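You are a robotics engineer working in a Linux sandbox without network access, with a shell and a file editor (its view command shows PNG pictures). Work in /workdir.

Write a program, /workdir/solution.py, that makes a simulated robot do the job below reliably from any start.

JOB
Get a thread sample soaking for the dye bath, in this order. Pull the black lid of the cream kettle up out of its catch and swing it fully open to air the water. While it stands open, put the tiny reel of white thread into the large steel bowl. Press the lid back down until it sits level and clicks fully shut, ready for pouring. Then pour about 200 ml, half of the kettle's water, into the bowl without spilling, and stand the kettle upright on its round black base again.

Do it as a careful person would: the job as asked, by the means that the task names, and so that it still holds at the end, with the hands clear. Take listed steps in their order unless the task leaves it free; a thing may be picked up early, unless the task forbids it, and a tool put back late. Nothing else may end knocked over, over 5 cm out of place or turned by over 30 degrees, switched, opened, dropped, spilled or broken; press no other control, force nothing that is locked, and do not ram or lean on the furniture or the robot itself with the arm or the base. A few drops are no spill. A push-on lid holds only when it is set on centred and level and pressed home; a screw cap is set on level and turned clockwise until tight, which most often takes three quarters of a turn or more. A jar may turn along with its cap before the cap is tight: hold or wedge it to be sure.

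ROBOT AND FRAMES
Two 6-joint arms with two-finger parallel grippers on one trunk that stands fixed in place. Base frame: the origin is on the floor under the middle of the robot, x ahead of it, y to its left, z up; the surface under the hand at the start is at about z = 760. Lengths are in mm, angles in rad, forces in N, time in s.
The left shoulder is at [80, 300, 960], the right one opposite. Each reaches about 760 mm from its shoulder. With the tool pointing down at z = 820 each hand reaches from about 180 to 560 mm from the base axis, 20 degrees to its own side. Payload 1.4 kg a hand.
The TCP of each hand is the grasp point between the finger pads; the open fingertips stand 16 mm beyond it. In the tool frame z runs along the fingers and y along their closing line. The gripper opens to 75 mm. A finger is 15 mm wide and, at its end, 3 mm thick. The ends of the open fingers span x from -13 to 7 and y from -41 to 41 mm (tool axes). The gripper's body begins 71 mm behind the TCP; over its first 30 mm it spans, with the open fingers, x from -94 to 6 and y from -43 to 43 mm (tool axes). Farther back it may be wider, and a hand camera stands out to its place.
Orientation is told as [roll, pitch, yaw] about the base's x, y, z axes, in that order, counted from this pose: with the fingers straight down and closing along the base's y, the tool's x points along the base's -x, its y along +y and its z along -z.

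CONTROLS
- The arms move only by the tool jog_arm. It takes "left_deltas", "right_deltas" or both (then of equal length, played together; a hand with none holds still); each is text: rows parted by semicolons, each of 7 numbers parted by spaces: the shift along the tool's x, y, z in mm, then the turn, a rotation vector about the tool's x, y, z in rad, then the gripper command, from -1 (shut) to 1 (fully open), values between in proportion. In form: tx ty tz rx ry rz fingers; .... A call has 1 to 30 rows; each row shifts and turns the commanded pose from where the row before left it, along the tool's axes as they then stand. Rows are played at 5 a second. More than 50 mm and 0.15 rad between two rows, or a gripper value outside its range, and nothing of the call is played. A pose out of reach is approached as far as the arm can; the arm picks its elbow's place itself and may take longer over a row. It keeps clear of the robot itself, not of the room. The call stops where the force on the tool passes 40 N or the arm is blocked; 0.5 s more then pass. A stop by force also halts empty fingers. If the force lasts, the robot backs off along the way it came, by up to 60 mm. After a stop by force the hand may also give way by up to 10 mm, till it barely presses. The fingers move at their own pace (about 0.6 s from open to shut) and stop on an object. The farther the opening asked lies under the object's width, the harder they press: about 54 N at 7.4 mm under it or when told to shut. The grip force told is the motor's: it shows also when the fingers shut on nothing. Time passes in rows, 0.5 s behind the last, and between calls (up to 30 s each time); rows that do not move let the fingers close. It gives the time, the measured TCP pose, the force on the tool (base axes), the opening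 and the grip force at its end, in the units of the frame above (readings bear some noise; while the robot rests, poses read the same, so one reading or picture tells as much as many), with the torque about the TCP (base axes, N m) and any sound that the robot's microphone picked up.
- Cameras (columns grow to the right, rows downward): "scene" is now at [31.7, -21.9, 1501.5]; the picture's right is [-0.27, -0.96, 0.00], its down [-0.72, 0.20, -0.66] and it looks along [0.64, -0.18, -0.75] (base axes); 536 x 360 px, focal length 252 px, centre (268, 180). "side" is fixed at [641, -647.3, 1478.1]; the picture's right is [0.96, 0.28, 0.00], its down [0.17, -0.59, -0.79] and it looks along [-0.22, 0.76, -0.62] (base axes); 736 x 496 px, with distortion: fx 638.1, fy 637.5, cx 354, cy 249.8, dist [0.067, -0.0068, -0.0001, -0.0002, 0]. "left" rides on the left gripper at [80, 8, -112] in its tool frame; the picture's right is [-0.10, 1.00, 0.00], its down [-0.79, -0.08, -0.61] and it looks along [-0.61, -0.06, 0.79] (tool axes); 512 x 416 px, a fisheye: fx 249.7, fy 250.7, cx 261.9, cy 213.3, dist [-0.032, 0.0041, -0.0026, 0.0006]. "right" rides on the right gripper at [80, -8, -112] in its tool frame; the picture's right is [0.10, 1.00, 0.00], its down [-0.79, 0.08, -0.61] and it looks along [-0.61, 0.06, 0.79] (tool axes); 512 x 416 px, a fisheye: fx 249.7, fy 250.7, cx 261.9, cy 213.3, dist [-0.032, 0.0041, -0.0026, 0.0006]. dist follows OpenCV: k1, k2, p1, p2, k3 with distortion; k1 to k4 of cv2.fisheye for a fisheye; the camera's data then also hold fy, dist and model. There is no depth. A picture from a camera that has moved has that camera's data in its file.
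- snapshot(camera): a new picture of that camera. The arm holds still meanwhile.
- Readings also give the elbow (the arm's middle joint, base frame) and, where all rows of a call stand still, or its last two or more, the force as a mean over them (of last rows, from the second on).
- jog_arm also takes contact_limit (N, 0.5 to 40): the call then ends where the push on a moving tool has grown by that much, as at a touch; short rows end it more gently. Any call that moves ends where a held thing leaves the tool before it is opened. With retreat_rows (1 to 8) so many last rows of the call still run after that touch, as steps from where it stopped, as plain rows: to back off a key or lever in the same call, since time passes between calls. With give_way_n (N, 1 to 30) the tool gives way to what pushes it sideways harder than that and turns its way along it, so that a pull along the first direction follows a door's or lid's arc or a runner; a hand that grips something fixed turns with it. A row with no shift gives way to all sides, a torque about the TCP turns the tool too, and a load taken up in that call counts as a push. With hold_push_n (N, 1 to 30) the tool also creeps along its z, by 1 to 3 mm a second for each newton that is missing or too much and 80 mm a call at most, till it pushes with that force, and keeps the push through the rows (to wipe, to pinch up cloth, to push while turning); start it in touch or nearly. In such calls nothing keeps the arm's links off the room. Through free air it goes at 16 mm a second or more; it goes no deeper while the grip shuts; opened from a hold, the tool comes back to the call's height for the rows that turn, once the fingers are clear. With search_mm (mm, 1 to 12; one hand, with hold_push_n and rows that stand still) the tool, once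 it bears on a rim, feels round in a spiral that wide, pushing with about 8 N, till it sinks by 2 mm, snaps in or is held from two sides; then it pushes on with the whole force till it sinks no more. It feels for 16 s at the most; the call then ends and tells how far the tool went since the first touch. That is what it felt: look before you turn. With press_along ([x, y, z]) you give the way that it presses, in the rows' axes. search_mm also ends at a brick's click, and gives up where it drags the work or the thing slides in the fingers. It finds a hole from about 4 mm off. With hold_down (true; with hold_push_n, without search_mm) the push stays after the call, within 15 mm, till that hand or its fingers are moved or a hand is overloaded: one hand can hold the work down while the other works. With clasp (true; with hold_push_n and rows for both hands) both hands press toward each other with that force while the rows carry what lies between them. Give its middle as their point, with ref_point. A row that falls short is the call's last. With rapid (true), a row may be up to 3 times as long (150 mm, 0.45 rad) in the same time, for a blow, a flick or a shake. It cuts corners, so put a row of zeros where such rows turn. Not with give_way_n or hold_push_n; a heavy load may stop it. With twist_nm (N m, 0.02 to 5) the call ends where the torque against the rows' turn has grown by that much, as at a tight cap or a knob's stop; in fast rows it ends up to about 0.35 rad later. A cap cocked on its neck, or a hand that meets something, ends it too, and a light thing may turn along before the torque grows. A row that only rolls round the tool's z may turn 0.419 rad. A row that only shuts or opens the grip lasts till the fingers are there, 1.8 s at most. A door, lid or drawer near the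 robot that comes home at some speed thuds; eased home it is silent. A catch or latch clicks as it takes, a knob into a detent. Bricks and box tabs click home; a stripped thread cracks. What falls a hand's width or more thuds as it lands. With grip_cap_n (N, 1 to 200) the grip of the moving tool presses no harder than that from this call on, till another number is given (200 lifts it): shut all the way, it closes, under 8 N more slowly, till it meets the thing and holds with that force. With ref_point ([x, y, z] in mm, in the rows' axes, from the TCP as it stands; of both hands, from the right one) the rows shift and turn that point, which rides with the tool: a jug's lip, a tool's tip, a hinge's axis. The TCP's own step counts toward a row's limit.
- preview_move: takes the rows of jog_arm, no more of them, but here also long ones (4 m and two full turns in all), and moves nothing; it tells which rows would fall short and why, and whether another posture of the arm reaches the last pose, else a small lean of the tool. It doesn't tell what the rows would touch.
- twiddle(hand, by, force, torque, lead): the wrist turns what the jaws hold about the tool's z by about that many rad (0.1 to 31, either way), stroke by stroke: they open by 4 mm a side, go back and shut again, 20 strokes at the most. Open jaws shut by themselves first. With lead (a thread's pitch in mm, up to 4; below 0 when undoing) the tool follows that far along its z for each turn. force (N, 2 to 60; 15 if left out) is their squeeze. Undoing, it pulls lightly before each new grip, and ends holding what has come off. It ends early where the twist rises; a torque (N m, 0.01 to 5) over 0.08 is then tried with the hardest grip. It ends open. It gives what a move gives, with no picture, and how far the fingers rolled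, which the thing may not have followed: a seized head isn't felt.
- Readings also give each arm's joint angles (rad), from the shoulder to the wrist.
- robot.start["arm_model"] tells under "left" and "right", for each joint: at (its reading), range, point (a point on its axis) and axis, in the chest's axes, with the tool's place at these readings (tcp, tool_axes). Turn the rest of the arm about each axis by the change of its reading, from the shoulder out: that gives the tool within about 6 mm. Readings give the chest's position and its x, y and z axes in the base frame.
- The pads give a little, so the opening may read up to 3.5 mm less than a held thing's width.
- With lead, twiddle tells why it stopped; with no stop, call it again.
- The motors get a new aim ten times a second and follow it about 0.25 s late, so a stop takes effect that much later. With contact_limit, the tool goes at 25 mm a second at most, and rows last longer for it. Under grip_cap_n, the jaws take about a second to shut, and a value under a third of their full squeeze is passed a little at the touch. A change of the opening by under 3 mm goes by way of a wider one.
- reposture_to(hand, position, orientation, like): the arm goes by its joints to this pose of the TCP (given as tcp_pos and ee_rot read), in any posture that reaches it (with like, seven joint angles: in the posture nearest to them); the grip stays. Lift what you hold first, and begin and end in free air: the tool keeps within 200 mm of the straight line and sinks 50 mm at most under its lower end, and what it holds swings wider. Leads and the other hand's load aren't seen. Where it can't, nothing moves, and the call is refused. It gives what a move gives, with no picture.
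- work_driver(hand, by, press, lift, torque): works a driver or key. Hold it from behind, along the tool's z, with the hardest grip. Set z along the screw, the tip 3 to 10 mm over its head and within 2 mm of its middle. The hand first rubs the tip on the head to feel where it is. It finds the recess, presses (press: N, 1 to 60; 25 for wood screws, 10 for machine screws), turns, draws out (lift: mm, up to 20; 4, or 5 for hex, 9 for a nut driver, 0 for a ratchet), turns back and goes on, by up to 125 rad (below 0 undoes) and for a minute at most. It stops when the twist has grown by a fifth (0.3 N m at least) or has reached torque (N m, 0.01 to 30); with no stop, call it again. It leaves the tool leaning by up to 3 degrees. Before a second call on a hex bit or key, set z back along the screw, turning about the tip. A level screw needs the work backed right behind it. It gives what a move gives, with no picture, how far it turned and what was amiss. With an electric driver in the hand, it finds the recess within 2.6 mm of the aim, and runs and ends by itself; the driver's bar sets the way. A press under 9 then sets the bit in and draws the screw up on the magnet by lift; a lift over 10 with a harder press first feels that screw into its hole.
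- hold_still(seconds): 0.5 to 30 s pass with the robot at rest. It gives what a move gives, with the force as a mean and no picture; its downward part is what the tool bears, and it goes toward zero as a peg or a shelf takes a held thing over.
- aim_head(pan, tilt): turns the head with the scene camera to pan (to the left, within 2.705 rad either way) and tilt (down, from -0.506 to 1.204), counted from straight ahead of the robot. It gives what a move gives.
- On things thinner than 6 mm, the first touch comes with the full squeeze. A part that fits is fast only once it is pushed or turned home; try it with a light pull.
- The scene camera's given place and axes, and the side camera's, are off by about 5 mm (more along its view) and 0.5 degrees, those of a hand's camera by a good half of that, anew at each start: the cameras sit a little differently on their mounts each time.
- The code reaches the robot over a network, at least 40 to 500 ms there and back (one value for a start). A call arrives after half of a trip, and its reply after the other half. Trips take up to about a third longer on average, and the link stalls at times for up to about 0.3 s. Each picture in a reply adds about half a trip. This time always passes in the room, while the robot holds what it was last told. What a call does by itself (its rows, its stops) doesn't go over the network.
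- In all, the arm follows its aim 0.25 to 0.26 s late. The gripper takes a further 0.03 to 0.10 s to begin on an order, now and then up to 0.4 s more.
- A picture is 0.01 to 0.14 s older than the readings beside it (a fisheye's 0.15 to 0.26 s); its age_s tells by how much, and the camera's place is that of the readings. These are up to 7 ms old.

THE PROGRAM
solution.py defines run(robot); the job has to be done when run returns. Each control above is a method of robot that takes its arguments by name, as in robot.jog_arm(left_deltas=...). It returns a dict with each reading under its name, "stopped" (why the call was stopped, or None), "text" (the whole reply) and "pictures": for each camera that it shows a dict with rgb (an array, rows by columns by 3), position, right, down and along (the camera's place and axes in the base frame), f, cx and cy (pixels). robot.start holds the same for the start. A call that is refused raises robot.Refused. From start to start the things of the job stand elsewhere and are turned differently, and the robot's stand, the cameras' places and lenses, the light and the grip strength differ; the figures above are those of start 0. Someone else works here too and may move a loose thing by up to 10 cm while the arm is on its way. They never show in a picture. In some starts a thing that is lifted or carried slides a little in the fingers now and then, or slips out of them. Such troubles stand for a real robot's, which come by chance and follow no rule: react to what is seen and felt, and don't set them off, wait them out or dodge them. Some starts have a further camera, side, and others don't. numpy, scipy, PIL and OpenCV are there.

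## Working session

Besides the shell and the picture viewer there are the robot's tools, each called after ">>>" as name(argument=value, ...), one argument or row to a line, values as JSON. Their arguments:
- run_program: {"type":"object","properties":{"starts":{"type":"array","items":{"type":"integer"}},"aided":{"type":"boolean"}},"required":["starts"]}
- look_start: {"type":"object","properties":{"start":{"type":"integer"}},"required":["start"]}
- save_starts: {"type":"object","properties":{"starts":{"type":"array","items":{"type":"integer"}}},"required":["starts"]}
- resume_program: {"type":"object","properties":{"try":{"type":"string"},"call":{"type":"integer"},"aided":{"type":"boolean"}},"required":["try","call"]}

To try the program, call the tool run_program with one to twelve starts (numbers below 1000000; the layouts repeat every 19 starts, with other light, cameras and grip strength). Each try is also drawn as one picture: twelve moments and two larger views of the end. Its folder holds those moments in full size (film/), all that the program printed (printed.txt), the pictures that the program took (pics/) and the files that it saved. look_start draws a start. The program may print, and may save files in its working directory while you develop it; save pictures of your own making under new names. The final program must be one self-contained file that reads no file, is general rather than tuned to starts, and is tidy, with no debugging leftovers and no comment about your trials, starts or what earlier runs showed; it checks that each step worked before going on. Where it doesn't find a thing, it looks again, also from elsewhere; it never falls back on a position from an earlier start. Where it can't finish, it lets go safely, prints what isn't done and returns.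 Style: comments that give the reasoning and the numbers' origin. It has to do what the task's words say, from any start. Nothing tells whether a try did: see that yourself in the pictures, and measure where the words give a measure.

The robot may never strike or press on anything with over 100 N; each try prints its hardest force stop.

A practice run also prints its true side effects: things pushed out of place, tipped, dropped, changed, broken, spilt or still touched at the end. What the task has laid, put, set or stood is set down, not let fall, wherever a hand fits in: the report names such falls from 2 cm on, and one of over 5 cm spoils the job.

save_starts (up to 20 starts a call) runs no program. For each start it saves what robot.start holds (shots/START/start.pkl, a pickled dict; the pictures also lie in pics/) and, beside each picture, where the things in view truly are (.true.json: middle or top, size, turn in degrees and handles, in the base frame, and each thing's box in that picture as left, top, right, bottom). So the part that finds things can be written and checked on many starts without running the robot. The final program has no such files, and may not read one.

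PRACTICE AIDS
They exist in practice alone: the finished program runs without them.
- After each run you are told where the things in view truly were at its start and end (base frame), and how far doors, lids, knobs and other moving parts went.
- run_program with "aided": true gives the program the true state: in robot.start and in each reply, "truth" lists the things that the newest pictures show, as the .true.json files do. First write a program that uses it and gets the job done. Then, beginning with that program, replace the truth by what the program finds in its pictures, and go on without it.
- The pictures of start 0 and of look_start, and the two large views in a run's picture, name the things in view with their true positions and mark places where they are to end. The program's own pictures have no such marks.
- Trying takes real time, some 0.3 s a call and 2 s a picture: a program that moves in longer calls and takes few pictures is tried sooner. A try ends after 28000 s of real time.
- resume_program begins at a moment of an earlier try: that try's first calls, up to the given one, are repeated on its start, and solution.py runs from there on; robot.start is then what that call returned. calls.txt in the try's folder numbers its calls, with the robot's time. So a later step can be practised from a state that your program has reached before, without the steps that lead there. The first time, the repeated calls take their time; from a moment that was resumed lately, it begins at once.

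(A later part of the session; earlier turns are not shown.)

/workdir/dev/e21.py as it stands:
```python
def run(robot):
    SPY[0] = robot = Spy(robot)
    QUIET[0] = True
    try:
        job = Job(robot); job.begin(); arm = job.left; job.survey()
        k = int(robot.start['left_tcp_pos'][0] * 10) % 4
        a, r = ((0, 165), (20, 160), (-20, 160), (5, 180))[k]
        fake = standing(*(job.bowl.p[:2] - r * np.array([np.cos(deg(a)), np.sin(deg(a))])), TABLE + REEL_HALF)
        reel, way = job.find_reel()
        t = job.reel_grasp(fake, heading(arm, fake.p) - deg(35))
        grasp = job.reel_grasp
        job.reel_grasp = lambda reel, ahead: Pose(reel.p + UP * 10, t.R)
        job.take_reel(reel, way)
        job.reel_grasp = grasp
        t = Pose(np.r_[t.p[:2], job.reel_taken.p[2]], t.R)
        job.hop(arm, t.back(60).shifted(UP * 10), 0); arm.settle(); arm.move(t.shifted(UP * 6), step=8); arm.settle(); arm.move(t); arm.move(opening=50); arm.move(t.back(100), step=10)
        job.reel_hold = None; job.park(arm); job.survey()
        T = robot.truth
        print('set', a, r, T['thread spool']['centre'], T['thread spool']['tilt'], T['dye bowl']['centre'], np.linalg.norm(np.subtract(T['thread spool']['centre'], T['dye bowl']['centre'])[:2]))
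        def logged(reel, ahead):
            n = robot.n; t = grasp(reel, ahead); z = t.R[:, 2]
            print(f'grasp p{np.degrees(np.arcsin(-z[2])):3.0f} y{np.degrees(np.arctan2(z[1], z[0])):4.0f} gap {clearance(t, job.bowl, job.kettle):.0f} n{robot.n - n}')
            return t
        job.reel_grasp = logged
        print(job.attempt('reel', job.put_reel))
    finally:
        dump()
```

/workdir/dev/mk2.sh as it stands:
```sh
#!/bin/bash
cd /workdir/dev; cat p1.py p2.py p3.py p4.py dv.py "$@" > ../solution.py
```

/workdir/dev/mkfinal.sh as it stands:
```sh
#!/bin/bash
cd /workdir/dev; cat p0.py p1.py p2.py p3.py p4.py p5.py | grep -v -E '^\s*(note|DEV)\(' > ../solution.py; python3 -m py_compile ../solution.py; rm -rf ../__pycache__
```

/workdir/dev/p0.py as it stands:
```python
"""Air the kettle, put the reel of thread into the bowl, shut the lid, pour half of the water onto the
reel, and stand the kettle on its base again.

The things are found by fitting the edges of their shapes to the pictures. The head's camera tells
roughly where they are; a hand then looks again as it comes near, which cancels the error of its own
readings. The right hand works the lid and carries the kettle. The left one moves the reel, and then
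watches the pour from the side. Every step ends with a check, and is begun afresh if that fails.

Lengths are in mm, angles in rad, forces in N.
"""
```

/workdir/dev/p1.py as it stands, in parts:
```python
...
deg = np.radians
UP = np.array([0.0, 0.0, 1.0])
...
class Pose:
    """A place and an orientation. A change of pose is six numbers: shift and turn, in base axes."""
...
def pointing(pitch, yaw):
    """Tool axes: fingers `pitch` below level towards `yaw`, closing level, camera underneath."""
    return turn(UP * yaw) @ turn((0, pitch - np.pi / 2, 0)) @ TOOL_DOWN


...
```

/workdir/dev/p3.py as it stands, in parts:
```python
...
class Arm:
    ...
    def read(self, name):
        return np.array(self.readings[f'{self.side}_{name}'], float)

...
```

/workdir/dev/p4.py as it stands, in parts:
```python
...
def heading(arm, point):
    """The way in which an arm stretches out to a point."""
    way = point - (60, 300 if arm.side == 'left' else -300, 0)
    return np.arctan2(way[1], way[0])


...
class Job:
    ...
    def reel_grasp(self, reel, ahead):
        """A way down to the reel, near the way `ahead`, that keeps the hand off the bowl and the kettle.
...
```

>>> run_program(
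  starts=[5,17,24,36,105531,102104],
  aided=true,
)

```text
start 5: the program ran to its end; ended at 133 s after 68 calls; force stops 0; side effects: none; picture: runs/051_start5/film.png
truly, at the start (base frame, mm): kettle lid middle [511.0, -93.0, 975.0], turned to -0.0 degrees (shut 0.0, open 82.0); thread spool middle [373.0, 356.0, 781.0], turned 101.0 degrees; dye bowl middle [514.0, 181.0, 822.0], turned 178.0 degrees; kettle middle [510.0, -121.0, 874.0], turned -90.0 degrees; kettle plug middle [490.0, -330.0, 781.0], turned -90.0 degrees; kettle switch middle [413.0, -145.0, 798.0], turned to 0.0 degrees (shut 0.0, open 14.0); kettle base cord middle [519.0, -218.0, 769.0]; kettle base middle [510.0, -90.0, 771.0], turned -90.0 degrees; ball winder crank middle [610.0, -570.0, 823.0], turned to 0.0 degrees (shut 0.0, open 360.0); ball winder core middle [690.0, -130.0, 807.0], turned -90.0 degrees; ball winder core middle [750.0, -210.0, 807.0], turned -90.0 degrees; ball winder chuck middle [760.0, -498.0, 811.0], turned to 0.0 degrees (shut 0.0, open 360.0)
truly, at the end (base frame, mm): kettle lid middle [511.0, -93.0, 975.0], turned to -0.0 degrees (shut 0.0, open 82.0); thread spool middle [539.0, 187.0, 778.0], turned -37.0 degrees; dye bowl middle [514.0, 181.0, 822.0], turned 178.0 degrees; kettle middle [510.0, -121.0, 874.0], turned -90.0 degrees; kettle plug middle [490.0, -330.0, 781.0], turned -90.0 degrees; ball winder crank middle [610.0, -570.0, 823.0], turned to 0.0 degrees (shut 0.0, open 360.0); kettle switch middle [413.0, -145.0, 798.0], turned to 0.0 degrees (shut 0.0, open 14.0); kettle base cord middle [519.0, -218.0, 769.0]; taut yarn hank middle [626.0, 650.0, 813.0], turned -90.0 degrees
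truly, parts that move: kettle lid turns from 0 (shut) to 82 (open) degrees: -0 at the start, -0 to -0 on the way, -0 at the end; kettle switch turns from 0 (shut) to 14 (open) degrees: 0 at the start, 0 to 0 on the way, 0 at the end; ball winder crank turns from 0 (shut) to 360 (open) degrees: 0 at the start, 0 to 0 on the way, 0 at the end; ball winder chuck turns from 0 (shut) to 360 (open) degrees: 0 at the start, 0 to 0 on the way, 0 at the end
set -20 160 [358.0, 236.0, 781.0] 0 [514.0, 181.0, 822.0] 165.41160781517118
grasp p 42 y -32 gap 9 n2
True

start 17: the program ran to its end; ended at 136 s after 69 calls; force stops 0; side effects: none; picture: runs/051_start17/film.png
truly, at the start (base frame, mm): kettle lid middle [511.0, -143.0, 975.0], turned to -0.0 degrees (shut 0.0, open 82.0); thread spool middle [352.0, 285.0, 781.0], turned -145.0 degrees; dye bowl middle [520.0, 107.0, 822.0], turned -84.0 degrees; kettle middle [510.0, -171.0, 874.0], turned -90.0 degrees; kettle switch middle [413.0, -195.0, 798.0], turned to 0.0 degrees (shut 0.0, open 14.0); kettle plug middle [490.0, -380.0, 781.0], turned -90.0 degrees; kettle base cord middle [519.0, -268.0, 769.0]; kettle base middle [510.0, -140.0, 771.0], turned -90.0 degrees; ball winder core middle [690.0, -180.0, 807.0], turned -90.0 degrees; ball winder core middle [750.0, -260.0, 807.0], turned -90.0 degrees; taut yarn hank middle [626.0, 600.0, 813.0], turned -90.0 degrees; ball winder crank middle [610.0, -620.0, 823.0], turned to 0.0 degrees (shut 0.0, open 360.0); empty spool middle [750.0, -40.0, 811.0], turned -90.0 degrees; ball winder chuck middle [760.0, -548.0, 811.0], turned to 0.0 degrees (shut 0.0, open 360.0)
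truly, at the end (base frame, mm): kettle lid middle [511.0, -143.0, 975.0], turned to -0.0 degrees (shut 0.0, open 82.0); thread spool middle [553.0, 117.0, 778.0], turned 135.0 degrees; dye bowl middle [520.0, 107.0, 822.0], turned -84.0 degrees; kettle middle [510.0, -171.0, 874.0], turned -90.0 degrees; kettle plug middle [490.0, -380.0, 781.0], turned -90.0 degrees; kettle switch middle [413.0, -195.0, 798.0], turned to 0.0 degrees (shut 0.0, open 14.0); kettle base cord middle [519.0, -268.0, 769.0]; ball winder crank middle [610.0, -620.0, 823.0], turned to 0.0 degrees (shut 0.0, open 360.0); taut yarn hank middle [626.0, 600.0, 813.0], turned -90.0 degrees; kettle base middle [510.0, -140.0, 771.0], turned -90.0 degrees
truly, parts that move: kettle lid turns from 0 (shut) to 82 (open) degrees: -0 at the start, -0 to -0 on the way, -0 at the end; kettle switch turns from 0 (shut) to 14 (open) degrees: 0 at the start, 0 to 0 on the way, 0 at the end; ball winder crank turns from 0 (shut) to 360 (open) degrees: 0 at the start, 0 to 0 on the way, 0 at the end; ball winder chuck turns from 0 (shut) to 360 (open) degrees: 0 at the start, 0 to 0 on the way, 0 at the end
set -20 160 [364.0, 172.0, 781.0] 0 [520.0, 107.0, 822.0] 169.0
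grasp p 35 y -42 gap 21 n1
True

start 24: the program crashed; ended at 33 s after 22 calls; force stops 0; side effects: none; picture: runs/051_start24/film.png
truly, at the start (base frame, mm): kettle lid middle [511.0, -93.0, 975.0], turned to -0.0 degrees (shut 0.0, open 82.0); thread spool middle [373.0, 356.0, 781.0], turned 101.0 degrees; dye bowl middle [514.0, 181.0, 822.0], turned 178.0 degrees; kettle middle [510.0, -121.0, 874.0], turned -90.0 degrees; kettle plug middle [490.0, -330.0, 781.0], turned -90.0 degrees; kettle switch middle [413.0, -145.0, 798.0], turned to 0.0 degrees (shut 0.0, open 14.0); kettle base cord middle [519.0, -218.0, 769.0]; kettle base middle [510.0, -90.0, 771.0], turned -90.0 degrees; ball winder core middle [690.0, -130.0, 807.0], turned -90.0 degrees; ball winder crank middle [610.0, -570.0, 823.0], turned to 0.0 degrees (shut 0.0, open 360.0); ball winder core middle [750.0, -210.0, 807.0], turned -90.0 degrees; ball winder chuck middle [760.0, -498.0, 811.0], turned to 0.0 degrees (shut 0.0, open 360.0)
truly, at the end (base frame, mm): kettle lid middle [511.0, -93.0, 975.0], turned to -0.0 degrees (shut 0.0, open 82.0); thread spool middle [373.0, 356.0, 781.0], turned 101.0 degrees; dye bowl middle [514.0, 181.0, 822.0], turned 178.0 degrees; kettle middle [510.0, -121.0, 874.0], turned -90.0 degrees; kettle base top [510.0, -90.0, 777.0], turned 0.0 degrees; kettle plug middle [490.0, -330.0, 781.0], turned -90.0 degrees; ball winder crank middle [610.0, -570.0, 823.0], turned to 0.0 degrees (shut 0.0, open 360.0); kettle switch middle [413.0, -145.0, 798.0], turned to 0.0 degrees (shut 0.0, open 14.0); kettle base cord middle [519.0, -218.0, 769.0]; taut yarn hank middle [626.0, 650.0, 813.0], turned -90.0 degrees
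truly, parts that move: kettle lid turns from 0 (shut) to 82 (open) degrees: -0 at the start, -0 to -0 on the way, -0 at the end; kettle switch turns from 0 (shut) to 14 (open) degrees: 0 at the start, 0 to 0 on the way, 0 at the end; ball winder crank turns from 0 (shut) to 360 (open) degrees: 0 at the start, 0 to 0 on the way, 0 at the end; ball winder chuck turns from 0 (shut) to 360 (open) degrees: 0 at the start, 0 to 0 on the way, 0 at the end
Traceback (most recent call last):
  File "solution.py", line 645, in fly
    self.move(*way, opening=opening, step=35, swing=0.12)
    ~~~~~~~~~^^^^^^^^^^^^^^^^^^^^^^^^^^^^^^^^^^^^^^^^^^^^
  File "solution.py", line 628, in move
    self.take_in(self.robot.jog_arm(**self.deltas(path[first:first + 31])))
    ~~~~~~~~~~~~^^^^^^^^^^^^^^^^^^^^^^^^^^^^^^^^^^^^^^^^^^^^^^^^^^^^^^^^^^^
  File "solution.py", line 606, in take_in
    raise FellShort('a pose is out of reach')
<run_path>.FellShort: a pose is out of reach

During handling of the above exception, another exception occurred:

Traceback (most recent call last):
  File "solution.py", line 1344, in run
    job.take_reel(reel, way)
    ~~~~~~~~~~~~~^^^^^^^^^^^
  File "solution.py", line 923, in take_reel
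    self.hop(arm, tool.back(140), 50 + 22 * abs(tool.R[:, 1] @ reel.R[:, 2]))
    ~~~~~~~~^^^^^^^^^^^^^^^^^^^^^^^^^^^^^^^^^^^^^^^^^^^^^^^^^^^^^^^^^^^^^^^^^
  File "solution.py", line 771, in hop
    arm.fly(*overhead(arm.goal, tool), opening=opening)
    ~~~~~~~^^^^^^^^^^^^^^^^^^^^^^^^^^^^^^^^^^^^^^^^^^^^
  File "solution.py", line 648, in fly
    self.travel(way[-1])
    ~~~~~~~~~~~^^^^^^^^^
  File "solution.py", line 636, in travel
    raise FellShort('a pose is out of reach')
<run_path>.FellShort: a pose is out of reach

start 36: the program crashed; ended at 36 s after 19 calls; force stops 0; side effects: none; picture: runs/051_start36/film.png
truly, at the start (base frame, mm): kettle lid middle [511.0, -143.0, 975.0], turned to -0.0 degrees (shut 0.0, open 82.0); thread spool middle [352.0, 285.0, 781.0], turned -145.0 degrees; dye bowl middle [520.0, 107.0, 822.0], turned -84.0 degrees; kettle middle [510.0, -171.0, 874.0], turned -90.0 degrees; kettle switch middle [413.0, -195.0, 798.0], turned to 0.0 degrees (shut 0.0, open 14.0); kettle plug middle [490.0, -380.0, 781.0], turned -90.0 degrees; kettle base cord middle [519.0, -268.0, 769.0]; kettle base middle [510.0, -140.0, 771.0], turned -90.0 degrees; ball winder core middle [690.0, -180.0, 807.0], turned -90.0 degrees; ball winder core middle [750.0, -260.0, 807.0], turned -90.0 degrees; taut yarn hank middle [626.0, 600.0, 813.0], turned -90.0 degrees; ball winder crank middle [610.0, -620.0, 823.0], turned to 0.0 degrees (shut 0.0, open 360.0); ball winder chuck middle [760.0, -548.0, 811.0], turned to 0.0 degrees (shut 0.0, open 360.0); empty spool middle [750.0, -40.0, 811.0], turned -90.0 degrees
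truly, at the end (base frame, mm): kettle lid middle [511.0, -143.0, 975.0], turned to -0.0 degrees (shut 0.0, open 82.0); thread spool middle [352.0, 285.0, 781.0], turned -145.0 degrees; dye bowl middle [520.0, 107.0, 822.0], turned -84.0 degrees; kettle middle [510.0, -171.0, 874.0], turned -90.0 degrees; kettle plug middle [490.0, -380.0, 781.0], turned -90.0 degrees; kettle switch middle [413.0, -195.0, 798.0], turned to 0.0 degrees (shut 0.0, open 14.0); kettle base cord middle [519.0, -268.0, 769.0]; ball winder crank middle [610.0, -620.0, 823.0], turned to 0.0 degrees (shut 0.0, open 360.0); kettle base middle [510.0, -140.0, 771.0], turned -90.0 degrees
truly, parts that move: kettle lid turns from 0 (shut) to 82 (open) degrees: -0 at the start, -0 to -0 on the way, -0 at the end; kettle switch turns from 0 (shut) to 14 (open) degrees: 0 at the start, 0 to 0 on the way, 0 at the end; ball winder crank turns from 0 (shut) to 360 (open) degrees: 0 at the start, 0 to 0 on the way, 0 at the end; ball winder chuck turns from 0 (shut) to 360 (open) degrees: 0 at the start, 0 to 0 on the way, 0 at the end
Traceback (most recent call last):
  File "solution.py", line 645, in fly
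    self.move(*way, opening=opening, step=35, swing=0.12)
    ~~~~~~~~~^^^^^^^^^^^^^^^^^^^^^^^^^^^^^^^^^^^^^^^^^^^^
  File "solution.py", line 628, in move
    self.take_in(self.robot.jog_arm(**self.deltas(path[first:first + 31])))
    ~~~~~~~~~~~~^^^^^^^^^^^^^^^^^^^^^^^^^^^^^^^^^^^^^^^^^^^^^^^^^^^^^^^^^^^
  File "solution.py", line 606, in take_in
    raise FellShort('a pose is out of reach')
<run_path>.FellShort: a pose is out of reach

During handling of the above exception, another exception occurred:

Traceback (most recent call last):
  File "solution.py", line 1344, in run
    job.take_reel(reel, way)
    ~~~~~~~~~~~~~^^^^^^^^^^^
  File "solution.py", line 926, in take_reel
    reel, _ = self.look_from(arm, post, reel_shape, reel, width=5)
              ~~~~~~~~~~~~~~^^^^^^^^^^^^^^^^^^^^^^^^^^^^^^^^^^^^^^
  File "solution.py", line 805, in look_from
    arm.fly(tool)
    ~~~~~~~^^^^^^
  File "solution.py", line 648, in fly
    self.travel(way[-1])
    ~~~~~~~~~~~^^^^^^^^^
  File "solution.py", line 638, in travel
    self.take_in(self.robot.reposture_to(hand=self.side, position=command.p.tolist(),
                 ~~~~~~~~~~~~~~~~~~~~~~~^^^^^^^^^^^^^^^^^^^^^^^^^^^^^^^^^^^^^^^^^^^^^
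  File "solution.py", line 1272, in call
    r = f(**kw); s.n += 1; s.take(r)
Refused: it found no way there; nothing moved

start 105531: the program ran to its end; ended at 122 s after 68 calls; force stops 0; side effects: none; picture: runs/051_start105531/film.png
truly, at the start (base frame, mm): kettle lid middle [511.0, -93.0, 975.0], turned to -0.0 degrees (shut 0.0, open 82.0); thread spool middle [373.0, 356.0, 781.0], turned 101.0 degrees; dye bowl middle [514.0, 181.0, 822.0], turned 178.0 degrees; kettle middle [510.0, -121.0, 874.0], turned -90.0 degrees; kettle plug middle [490.0, -330.0, 781.0], turned -90.0 degrees; kettle switch middle [413.0, -145.0, 798.0], turned to 0.0 degrees (shut 0.0, open 14.0); kettle base cord middle [519.0, -218.0, 769.0]; kettle base middle [510.0, -90.0, 771.0], turned -90.0 degrees; ball winder crank middle [610.0, -570.0, 823.0], turned to 0.0 degrees (shut 0.0, open 360.0); ball winder core middle [690.0, -130.0, 807.0], turned -90.0 degrees; ball winder core middle [750.0, -210.0, 807.0], turned -90.0 degrees; ball winder chuck middle [760.0, -498.0, 811.0], turned to 0.0 degrees (shut 0.0, open 360.0)
truly, at the end (base frame, mm): kettle lid middle [511.0, -93.0, 975.0], turned to -0.0 degrees (shut 0.0, open 82.0); thread spool middle [539.0, 194.0, 778.0], turned -35.0 degrees; dye bowl middle [514.0, 181.0, 822.0], turned 178.0 degrees; kettle middle [510.0, -121.0, 874.0], turned -90.0 degrees; kettle plug middle [490.0, -330.0, 781.0], turned -90.0 degrees; ball winder crank middle [610.0, -570.0, 823.0], turned to 0.0 degrees (shut 0.0, open 360.0); kettle switch middle [413.0, -145.0, 798.0], turned to 0.0 degrees (shut 0.0, open 14.0); kettle base cord middle [519.0, -218.0, 769.0]; taut yarn hank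 middle [626.0, 650.0, 813.0], turned -90.0 degrees
truly, parts that move: kettle lid turns from 0 (shut) to 82 (open) degrees: -0 at the start, -0 to -0 on the way, -0 at the end; kettle switch turns from 0 (shut) to 14 (open) degrees: 0 at the start, 0 to 0 on the way, 0 at the end; ball winder crank turns from 0 (shut) to 360 (open) degrees: 0 at the start, 0 to 0 on the way, 0 at the end; ball winder chuck turns from 0 (shut) to 360 (open) degrees: 0 at the start, 0 to 0 on the way, 0 at the end
set -20 160 [359.0, 239.0, 781.0] 0 [514.0, 181.0, 822.0] 165.4962235218677
grasp p 35 y -46 gap 11 n2
True

start 102104: the program crashed; ended at 27 s after 15 calls; force stops 0; side effects: none; picture: runs/051_start102104/film.png
truly, at the start (base frame, mm): kettle lid middle [511.0, -143.0, 975.0], turned to -0.0 degrees (shut 0.0, open 82.0); thread spool middle [352.0, 285.0, 781.0], turned -145.0 degrees; dye bowl middle [520.0, 107.0, 822.0], turned -84.0 degrees; kettle middle [510.0, -171.0, 874.0], turned -90.0 degrees; kettle switch middle [413.0, -195.0, 798.0], turned to 0.0 degrees (shut 0.0, open 14.0); kettle plug middle [490.0, -380.0, 781.0], turned -90.0 degrees; kettle base cord middle [519.0, -268.0, 769.0]; kettle base middle [510.0, -140.0, 771.0], turned -90.0 degrees; ball winder core middle [690.0, -180.0, 807.0], turned -90.0 degrees; ball winder core middle [750.0, -260.0, 807.0], turned -90.0 degrees; taut yarn hank middle [626.0, 600.0, 813.0], turned -90.0 degrees; ball winder crank middle [610.0, -620.0, 823.0], turned to 0.0 degrees (shut 0.0, open 360.0); ball winder chuck middle [760.0, -548.0, 811.0], turned to 0.0 degrees (shut 0.0, open 360.0); empty spool middle [750.0, -40.0, 811.0], turned -90.0 degrees
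truly, at the end (base frame, mm): kettle lid middle [511.0, -143.0, 975.0], turned to -0.0 degrees (shut 0.0, open 82.0); thread spool middle [352.0, 285.0, 781.0], turned -145.0 degrees; dye bowl middle [520.0, 107.0, 822.0], turned -84.0 degrees; kettle middle [510.0, -171.0, 874.0], turned -90.0 degrees; kettle plug middle [490.0, -380.0, 781.0], turned -90.0 degrees; kettle switch middle [413.0, -195.0, 798.0], turned to 0.0 degrees (shut 0.0, open 14.0); kettle base cord middle [519.0, -268.0, 769.0]; ball winder crank middle [610.0, -620.0, 823.0], turned to 0.0 degrees (shut 0.0, open 360.0); kettle base middle [510.0, -140.0, 771.0], turned -90.0 degrees
truly, parts that move: kettle lid turns from 0 (shut) to 82 (open) degrees: -0 at the start, -0 to -0 on the way, -0 at the end; kettle switch turns from 0 (shut) to 14 (open) degrees: 0 at the start, 0 to 0 on the way, 0 at the end; ball winder crank turns from 0 (shut) to 360 (open) degrees: 0 at the start, 0 to 0 on the way, 0 at the end; ball winder chuck turns from 0 (shut) to 360 (open) degrees: 0 at the start, 0 to 0 on the way, 0 at the end
Traceback (most recent call last):
  File "solution.py", line 645, in fly
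    self.move(*way, opening=opening, step=35, swing=0.12)
    ~~~~~~~~~^^^^^^^^^^^^^^^^^^^^^^^^^^^^^^^^^^^^^^^^^^^^
  File "solution.py", line 628, in move
    self.take_in(self.robot.jog_arm(**self.deltas(path[first:first + 31])))
    ~~~~~~~~~~~~^^^^^^^^^^^^^^^^^^^^^^^^^^^^^^^^^^^^^^^^^^^^^^^^^^^^^^^^^^^
  File "solution.py", line 606, in take_in
    raise FellShort('a pose is out of reach')
<run_path>.FellShort: a pose is out of reach

During handling of the above exception, another exception occurred:

Traceback (most recent call last):
  File "solution.py", line 1344, in run
    job.take_reel(reel, way)
    ~~~~~~~~~~~~~^^^^^^^^^^^
  File "solution.py", line 923, in take_reel
    self.hop(arm, tool.back(140), 50 + 22 * abs(tool.R[:, 1] @ reel.R[:, 2]))
    ~~~~~~~~^^^^^^^^^^^^^^^^^^^^^^^^^^^^^^^^^^^^^^^^^^^^^^^^^^^^^^^^^^^^^^^^^
  File "solution.py", line 771, in hop
    arm.fly(*overhead(arm.goal, tool), opening=opening)
    ~~~~~~~^^^^^^^^^^^^^^^^^^^^^^^^^^^^^^^^^^^^^^^^^^^^
  File "solution.py", line 648, in fly
    self.travel(way[-1])
    ~~~~~~~~~~~^^^^^^^^^
  File "solution.py", line 638, in travel
    self.take_in(self.robot.reposture_to(hand=self.side, position=command.p.tolist(),
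                 ~~~~~~~~~~~~~~~~~~~~~~~^^^^^^^^^^^^^^^^^^^^^^^^^^^^^^^^^^^^^^^^^^^^^
  File "solution.py", line 1272, in call
    r = f(**kw); s.n += 1; s.take(r)
Refused: it found no way there; nothing moved
```

```bash
cd /workdir/dev; python3 - <<'E'
s=open('e21.py').read()
s=s.replace("a, r = ((0, 165), (20, 160), (-20, 160), (5, 180))[k]","a, r = ((0, 178), (-5, 172), (-8, 168), (3, 185))[k]")
s=s.replace("t = job.reel_grasp(fake, heading(arm, fake.p) - deg(35))","t = Pose(fake.p + UP * 10, pointing(deg(36), deg(-52)))")
open('e21.py','w').write(s)
E
./mk2.sh e21.py
```

```text
(no output)
```

>>> run_program(
  starts=[24,36,102104],
  aided=true,
)

```text
start 24: the program ran to its end; ended at 136 s after 76 calls; force stops 0; side effects: none; picture: runs/052_start24/film.png
truly, at the start (base frame, mm): kettle lid middle [511.0, -93.0, 975.0], turned to -0.0 degrees (shut 0.0, open 82.0); thread spool middle [373.0, 356.0, 781.0], turned 101.0 degrees; dye bowl middle [514.0, 181.0, 822.0], turned 178.0 degrees; kettle middle [510.0, -121.0, 874.0], turned -90.0 degrees; kettle plug middle [490.0, -330.0, 781.0], turned -90.0 degrees; kettle switch middle [413.0, -145.0, 798.0], turned to 0.0 degrees (shut 0.0, open 14.0); kettle base cord middle [519.0, -218.0, 769.0]; kettle base middle [510.0, -90.0, 771.0], turned -90.0 degrees; ball winder core middle [690.0, -130.0, 807.0], turned -90.0 degrees; ball winder crank middle [610.0, -570.0, 823.0], turned to 0.0 degrees (shut 0.0, open 360.0); ball winder core middle [750.0, -210.0, 807.0], turned -90.0 degrees; ball winder chuck middle [760.0, -498.0, 811.0], turned to 0.0 degrees (shut 0.0, open 360.0)
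truly, at the end (base frame, mm): kettle lid middle [511.0, -93.0, 975.0], turned to -0.0 degrees (shut 0.0, open 82.0); thread spool middle [539.0, 191.0, 778.0], turned 145.0 degrees; dye bowl middle [514.0, 181.0, 822.0], turned 178.0 degrees; kettle middle [510.0, -121.0, 874.0], turned -90.0 degrees; kettle plug middle [490.0, -330.0, 781.0], turned -90.0 degrees; ball winder crank middle [610.0, -570.0, 823.0], turned to 0.0 degrees (shut 0.0, open 360.0); kettle switch middle [413.0, -145.0, 798.0], turned to 0.0 degrees (shut 0.0, open 14.0); kettle base cord middle [519.0, -218.0, 769.0]; taut yarn hank middle [626.0, 650.0, 813.0], turned -90.0 degrees
truly, parts that move: kettle lid turns from 0 (shut) to 82 (open) degrees: -0 at the start, -0 to -0 on the way, -0 at the end; kettle switch turns from 0 (shut) to 14 (open) degrees: 0 at the start, 0 to 0 on the way, 0 at the end; ball winder crank turns from 0 (shut) to 360 (open) degrees: 0 at the start, 0 to 0 on the way, 0 at the end; ball winder chuck turns from 0 (shut) to 360 (open) degrees: 0 at the start, 0 to 0 on the way, 0 at the end
set 3 185 [336.0, 164.0, 781.0] 0 [514.0, 181.0, 822.0] 178.80995498014084
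grasp p 42 y -47 gap 9 n11
True

start 36: the program crashed; ended at 35 s after 15 calls; force stops 0; side effects: none; picture: runs/052_start36/film.png
truly, at the start (base frame, mm): kettle lid middle [511.0, -143.0, 975.0], turned to -0.0 degrees (shut 0.0, open 82.0); thread spool middle [352.0, 285.0, 781.0], turned -145.0 degrees; dye bowl middle [520.0, 107.0, 822.0], turned -84.0 degrees; kettle middle [510.0, -171.0, 874.0], turned -90.0 degrees; kettle switch middle [413.0, -195.0, 798.0], turned to 0.0 degrees (shut 0.0, open 14.0); kettle plug middle [490.0, -380.0, 781.0], turned -90.0 degrees; kettle base cord middle [519.0, -268.0, 769.0]; kettle base middle [510.0, -140.0, 771.0], turned -90.0 degrees; ball winder core middle [690.0, -180.0, 807.0], turned -90.0 degrees; ball winder core middle [750.0, -260.0, 807.0], turned -90.0 degrees; taut yarn hank middle [626.0, 600.0, 813.0], turned -90.0 degrees; ball winder crank middle [610.0, -620.0, 823.0], turned to 0.0 degrees (shut 0.0, open 360.0); ball winder chuck middle [760.0, -548.0, 811.0], turned to 0.0 degrees (shut 0.0, open 360.0); empty spool middle [750.0, -40.0, 811.0], turned -90.0 degrees
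truly, at the end (base frame, mm): kettle lid middle [511.0, -143.0, 975.0], turned to -0.0 degrees (shut 0.0, open 82.0); thread spool middle [306.0, 373.0, 781.0], turned -151.0 degrees; dye bowl middle [520.0, 107.0, 822.0], turned -84.0 degrees; kettle middle [510.0, -171.0, 874.0], turned -90.0 degrees; kettle plug middle [490.0, -380.0, 781.0], turned -90.0 degrees; kettle switch middle [413.0, -195.0, 798.0], turned to 0.0 degrees (shut 0.0, open 14.0); kettle base cord middle [519.0, -268.0, 769.0]; ball winder crank middle [610.0, -620.0, 823.0], turned to 0.0 degrees (shut 0.0, open 360.0); taut yarn hank middle [626.0, 600.0, 813.0], turned -90.0 degrees; kettle base middle [510.0, -140.0, 771.0], turned -90.0 degrees
truly, parts that move: kettle lid turns from 0 (shut) to 82 (open) degrees: -0 at the start, -0 to -0 on the way, -0 at the end; kettle switch turns from 0 (shut) to 14 (open) degrees: 0 at the start, 0 to 0 on the way, 0 at the end; ball winder crank turns from 0 (shut) to 360 (open) degrees: 0 at the start, 0 to 0 on the way, 0 at the end; ball winder chuck turns from 0 (shut) to 360 (open) degrees: 0 at the start, 0 to 0 on the way, 0 at the end
Traceback (most recent call last):
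  File "solution.py", line 1344, in run
    job.take_reel(reel, way)
    ~~~~~~~~~~~~~^^^^^^^^^^^
  File "solution.py", line 926, in take_reel
    reel, _ = self.look_from(arm, post, reel_shape, reel, width=5)
              ~~~~~~~~~~~~~~^^^^^^^^^^^^^^^^^^^^^^^^^^^^^^^^^^^^^^
  File "solution.py", line 811, in look_from
    raise Failed('the thing is not where it was')
<run_path>.Failed: the thing is not where it was

start 102104: the program crashed; ended at 34 s after 18 calls; force stops 0; side effects: none; picture: runs/052_start102104/film.png
truly, at the start (base frame, mm): kettle lid middle [511.0, -143.0, 975.0], turned to -0.0 degrees (shut 0.0, open 82.0); thread spool middle [352.0, 285.0, 781.0], turned -145.0 degrees; dye bowl middle [520.0, 107.0, 822.0], turned -84.0 degrees; kettle middle [510.0, -171.0, 874.0], turned -90.0 degrees; kettle switch middle [413.0, -195.0, 798.0], turned to 0.0 degrees (shut 0.0, open 14.0); kettle plug middle [490.0, -380.0, 781.0], turned -90.0 degrees; kettle base cord middle [519.0, -268.0, 769.0]; kettle base middle [510.0, -140.0, 771.0], turned -90.0 degrees; ball winder core middle [690.0, -180.0, 807.0], turned -90.0 degrees; ball winder core middle [750.0, -260.0, 807.0], turned -90.0 degrees; taut yarn hank middle [626.0, 600.0, 813.0], turned -90.0 degrees; ball winder crank middle [610.0, -620.0, 823.0], turned to 0.0 degrees (shut 0.0, open 360.0); ball winder chuck middle [760.0, -548.0, 811.0], turned to 0.0 degrees (shut 0.0, open 360.0); empty spool middle [750.0, -40.0, 811.0], turned -90.0 degrees
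truly, at the end (base frame, mm): kettle lid middle [511.0, -143.0, 975.0], turned to -0.0 degrees (shut 0.0, open 82.0); thread spool middle [404.0, 222.0, 781.0], turned -146.0 degrees; dye bowl middle [520.0, 107.0, 822.0], turned -84.0 degrees; kettle middle [510.0, -171.0, 874.0], turned -90.0 degrees; kettle plug middle [490.0, -380.0, 781.0], turned -90.0 degrees; kettle switch middle [413.0, -195.0, 798.0], turned to 0.0 degrees (shut 0.0, open 14.0); kettle base cord middle [519.0, -268.0, 769.0]; ball winder crank middle [610.0, -620.0, 823.0], turned to 0.0 degrees (shut 0.0, open 360.0); taut yarn hank middle [626.0, 600.0, 813.0], turned -90.0 degrees; kettle base middle [510.0, -140.0, 771.0], turned -90.0 degrees
truly, parts that move: kettle lid turns from 0 (shut) to 82 (open) degrees: -0 at the start, -0 to -0 on the way, -0 at the end; kettle switch turns from 0 (shut) to 14 (open) degrees: 0 at the start, 0 to 0 on the way, 0 at the end; ball winder crank turns from 0 (shut) to 360 (open) degrees: 0 at the start, 0 to 0 on the way, 0 at the end; ball winder chuck turns from 0 (shut) to 360 (open) degrees: 0 at the start, 0 to 0 on the way, 0 at the end
Traceback (most recent call last):
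  File "solution.py", line 1344, in run
    job.take_reel(reel, way)
    ~~~~~~~~~~~~~^^^^^^^^^^^
  File "solution.py", line 931, in take_reel
    arm.grip(20, 46)                            # 25 mm over the thread, 43 mm long
    ~~~~~~~~^^^^^^^^
  File "solution.py", line 675, in grip
    raise Failed(f"the fingers shut to {self.read('opening'):.0f} mm, which is not the right thing")
<run_path>.Failed: the fingers shut to 0 mm, which is not the right thing
```

```bash
cd /workdir/dev && ./mkfinal.sh && cp ../solution.py final_v3.py && diff final_v2.py final_v3.py; awk '{ if (length($0) > 118) print FNR": "length($0) }' ../solution.py; md5sum ../solution.py; python3 -c "
s=[923221, 543143, 450413, 659255, 150602, 377374, 911323, 957723, 980341, 799391, 916736, 326205]
print([x%19 for x in s])"
```

```text
616a617,625
>     def deltas(self, path):
>         """The rows that lead from each of these poses to the next, as the argument of a call."""
>         rows = [np.r_[(a.inv() @ b).minus(Pose()), self.opening / 37.5 - 1] for a, b in zip(path, path[1:])]
>         return {self.side + '_deltas': ';'.join(' '.join(f'{v:.5f}' for v in row) for row in rows)}
> 
>     def meets_body(self, *way):
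>         """Whether the robot would stop the arm on this way, to keep it off its own trunk."""
>         return 'body' in self.robot.preview_move(**self.deltas([self.command, *way]))['text']
> 
626d634
<         rows = [np.r_[(a.inv() @ b).minus(Pose()), self.opening / 37.5 - 1] for a, b in zip(path, path[1:])]
628,630c636,637
<         for first in range(0, len(rows), 30):
<             text = ';'.join(' '.join(f'{v:.5f}' for v in row) for row in rows[first:first + 30])
<             self.take_in(self.robot.jog_arm(**{self.side + '_deltas': text}))
---
>         for first in range(0, len(path) - 1, 30):
>             self.take_in(self.robot.jog_arm(**self.deltas(path[first:first + 31])))
708a716,720
> def overhead(start, end):
>     """The way from one pose to another, high enough to pass over the bowl's rim."""
>     return [pose.shifted(UP * max(0, 970 - pose.p[2])) for pose in (start, end)] + [end]
> 
> 
767,768c779
<         """From one pose to another, high enough to pass over the bowl's rim."""
<         arm.fly(*[pose.shifted(UP * max(0, 970 - pose.p[2])) for pose in (arm.goal, tool)], tool, opening=opening)
---
>         arm.fly(*overhead(arm.goal, tool), opening=opening)
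908c919,920
<             if arm.reaches(tool) and arm.reaches(tool.back(140)):
---
>             way = overhead(arm.goal, tool.back(140)) + [tool.back(55), tool]
>             if arm.reaches(tool) and arm.reaches(tool.back(140)) and not arm.meets_body(*way):
30919b30226373bf9eab484204bcd3a9  ../solution.py
[11, 9, 18, 12, 8, 15, 7, 9, 17, 4, 5, 13]
```

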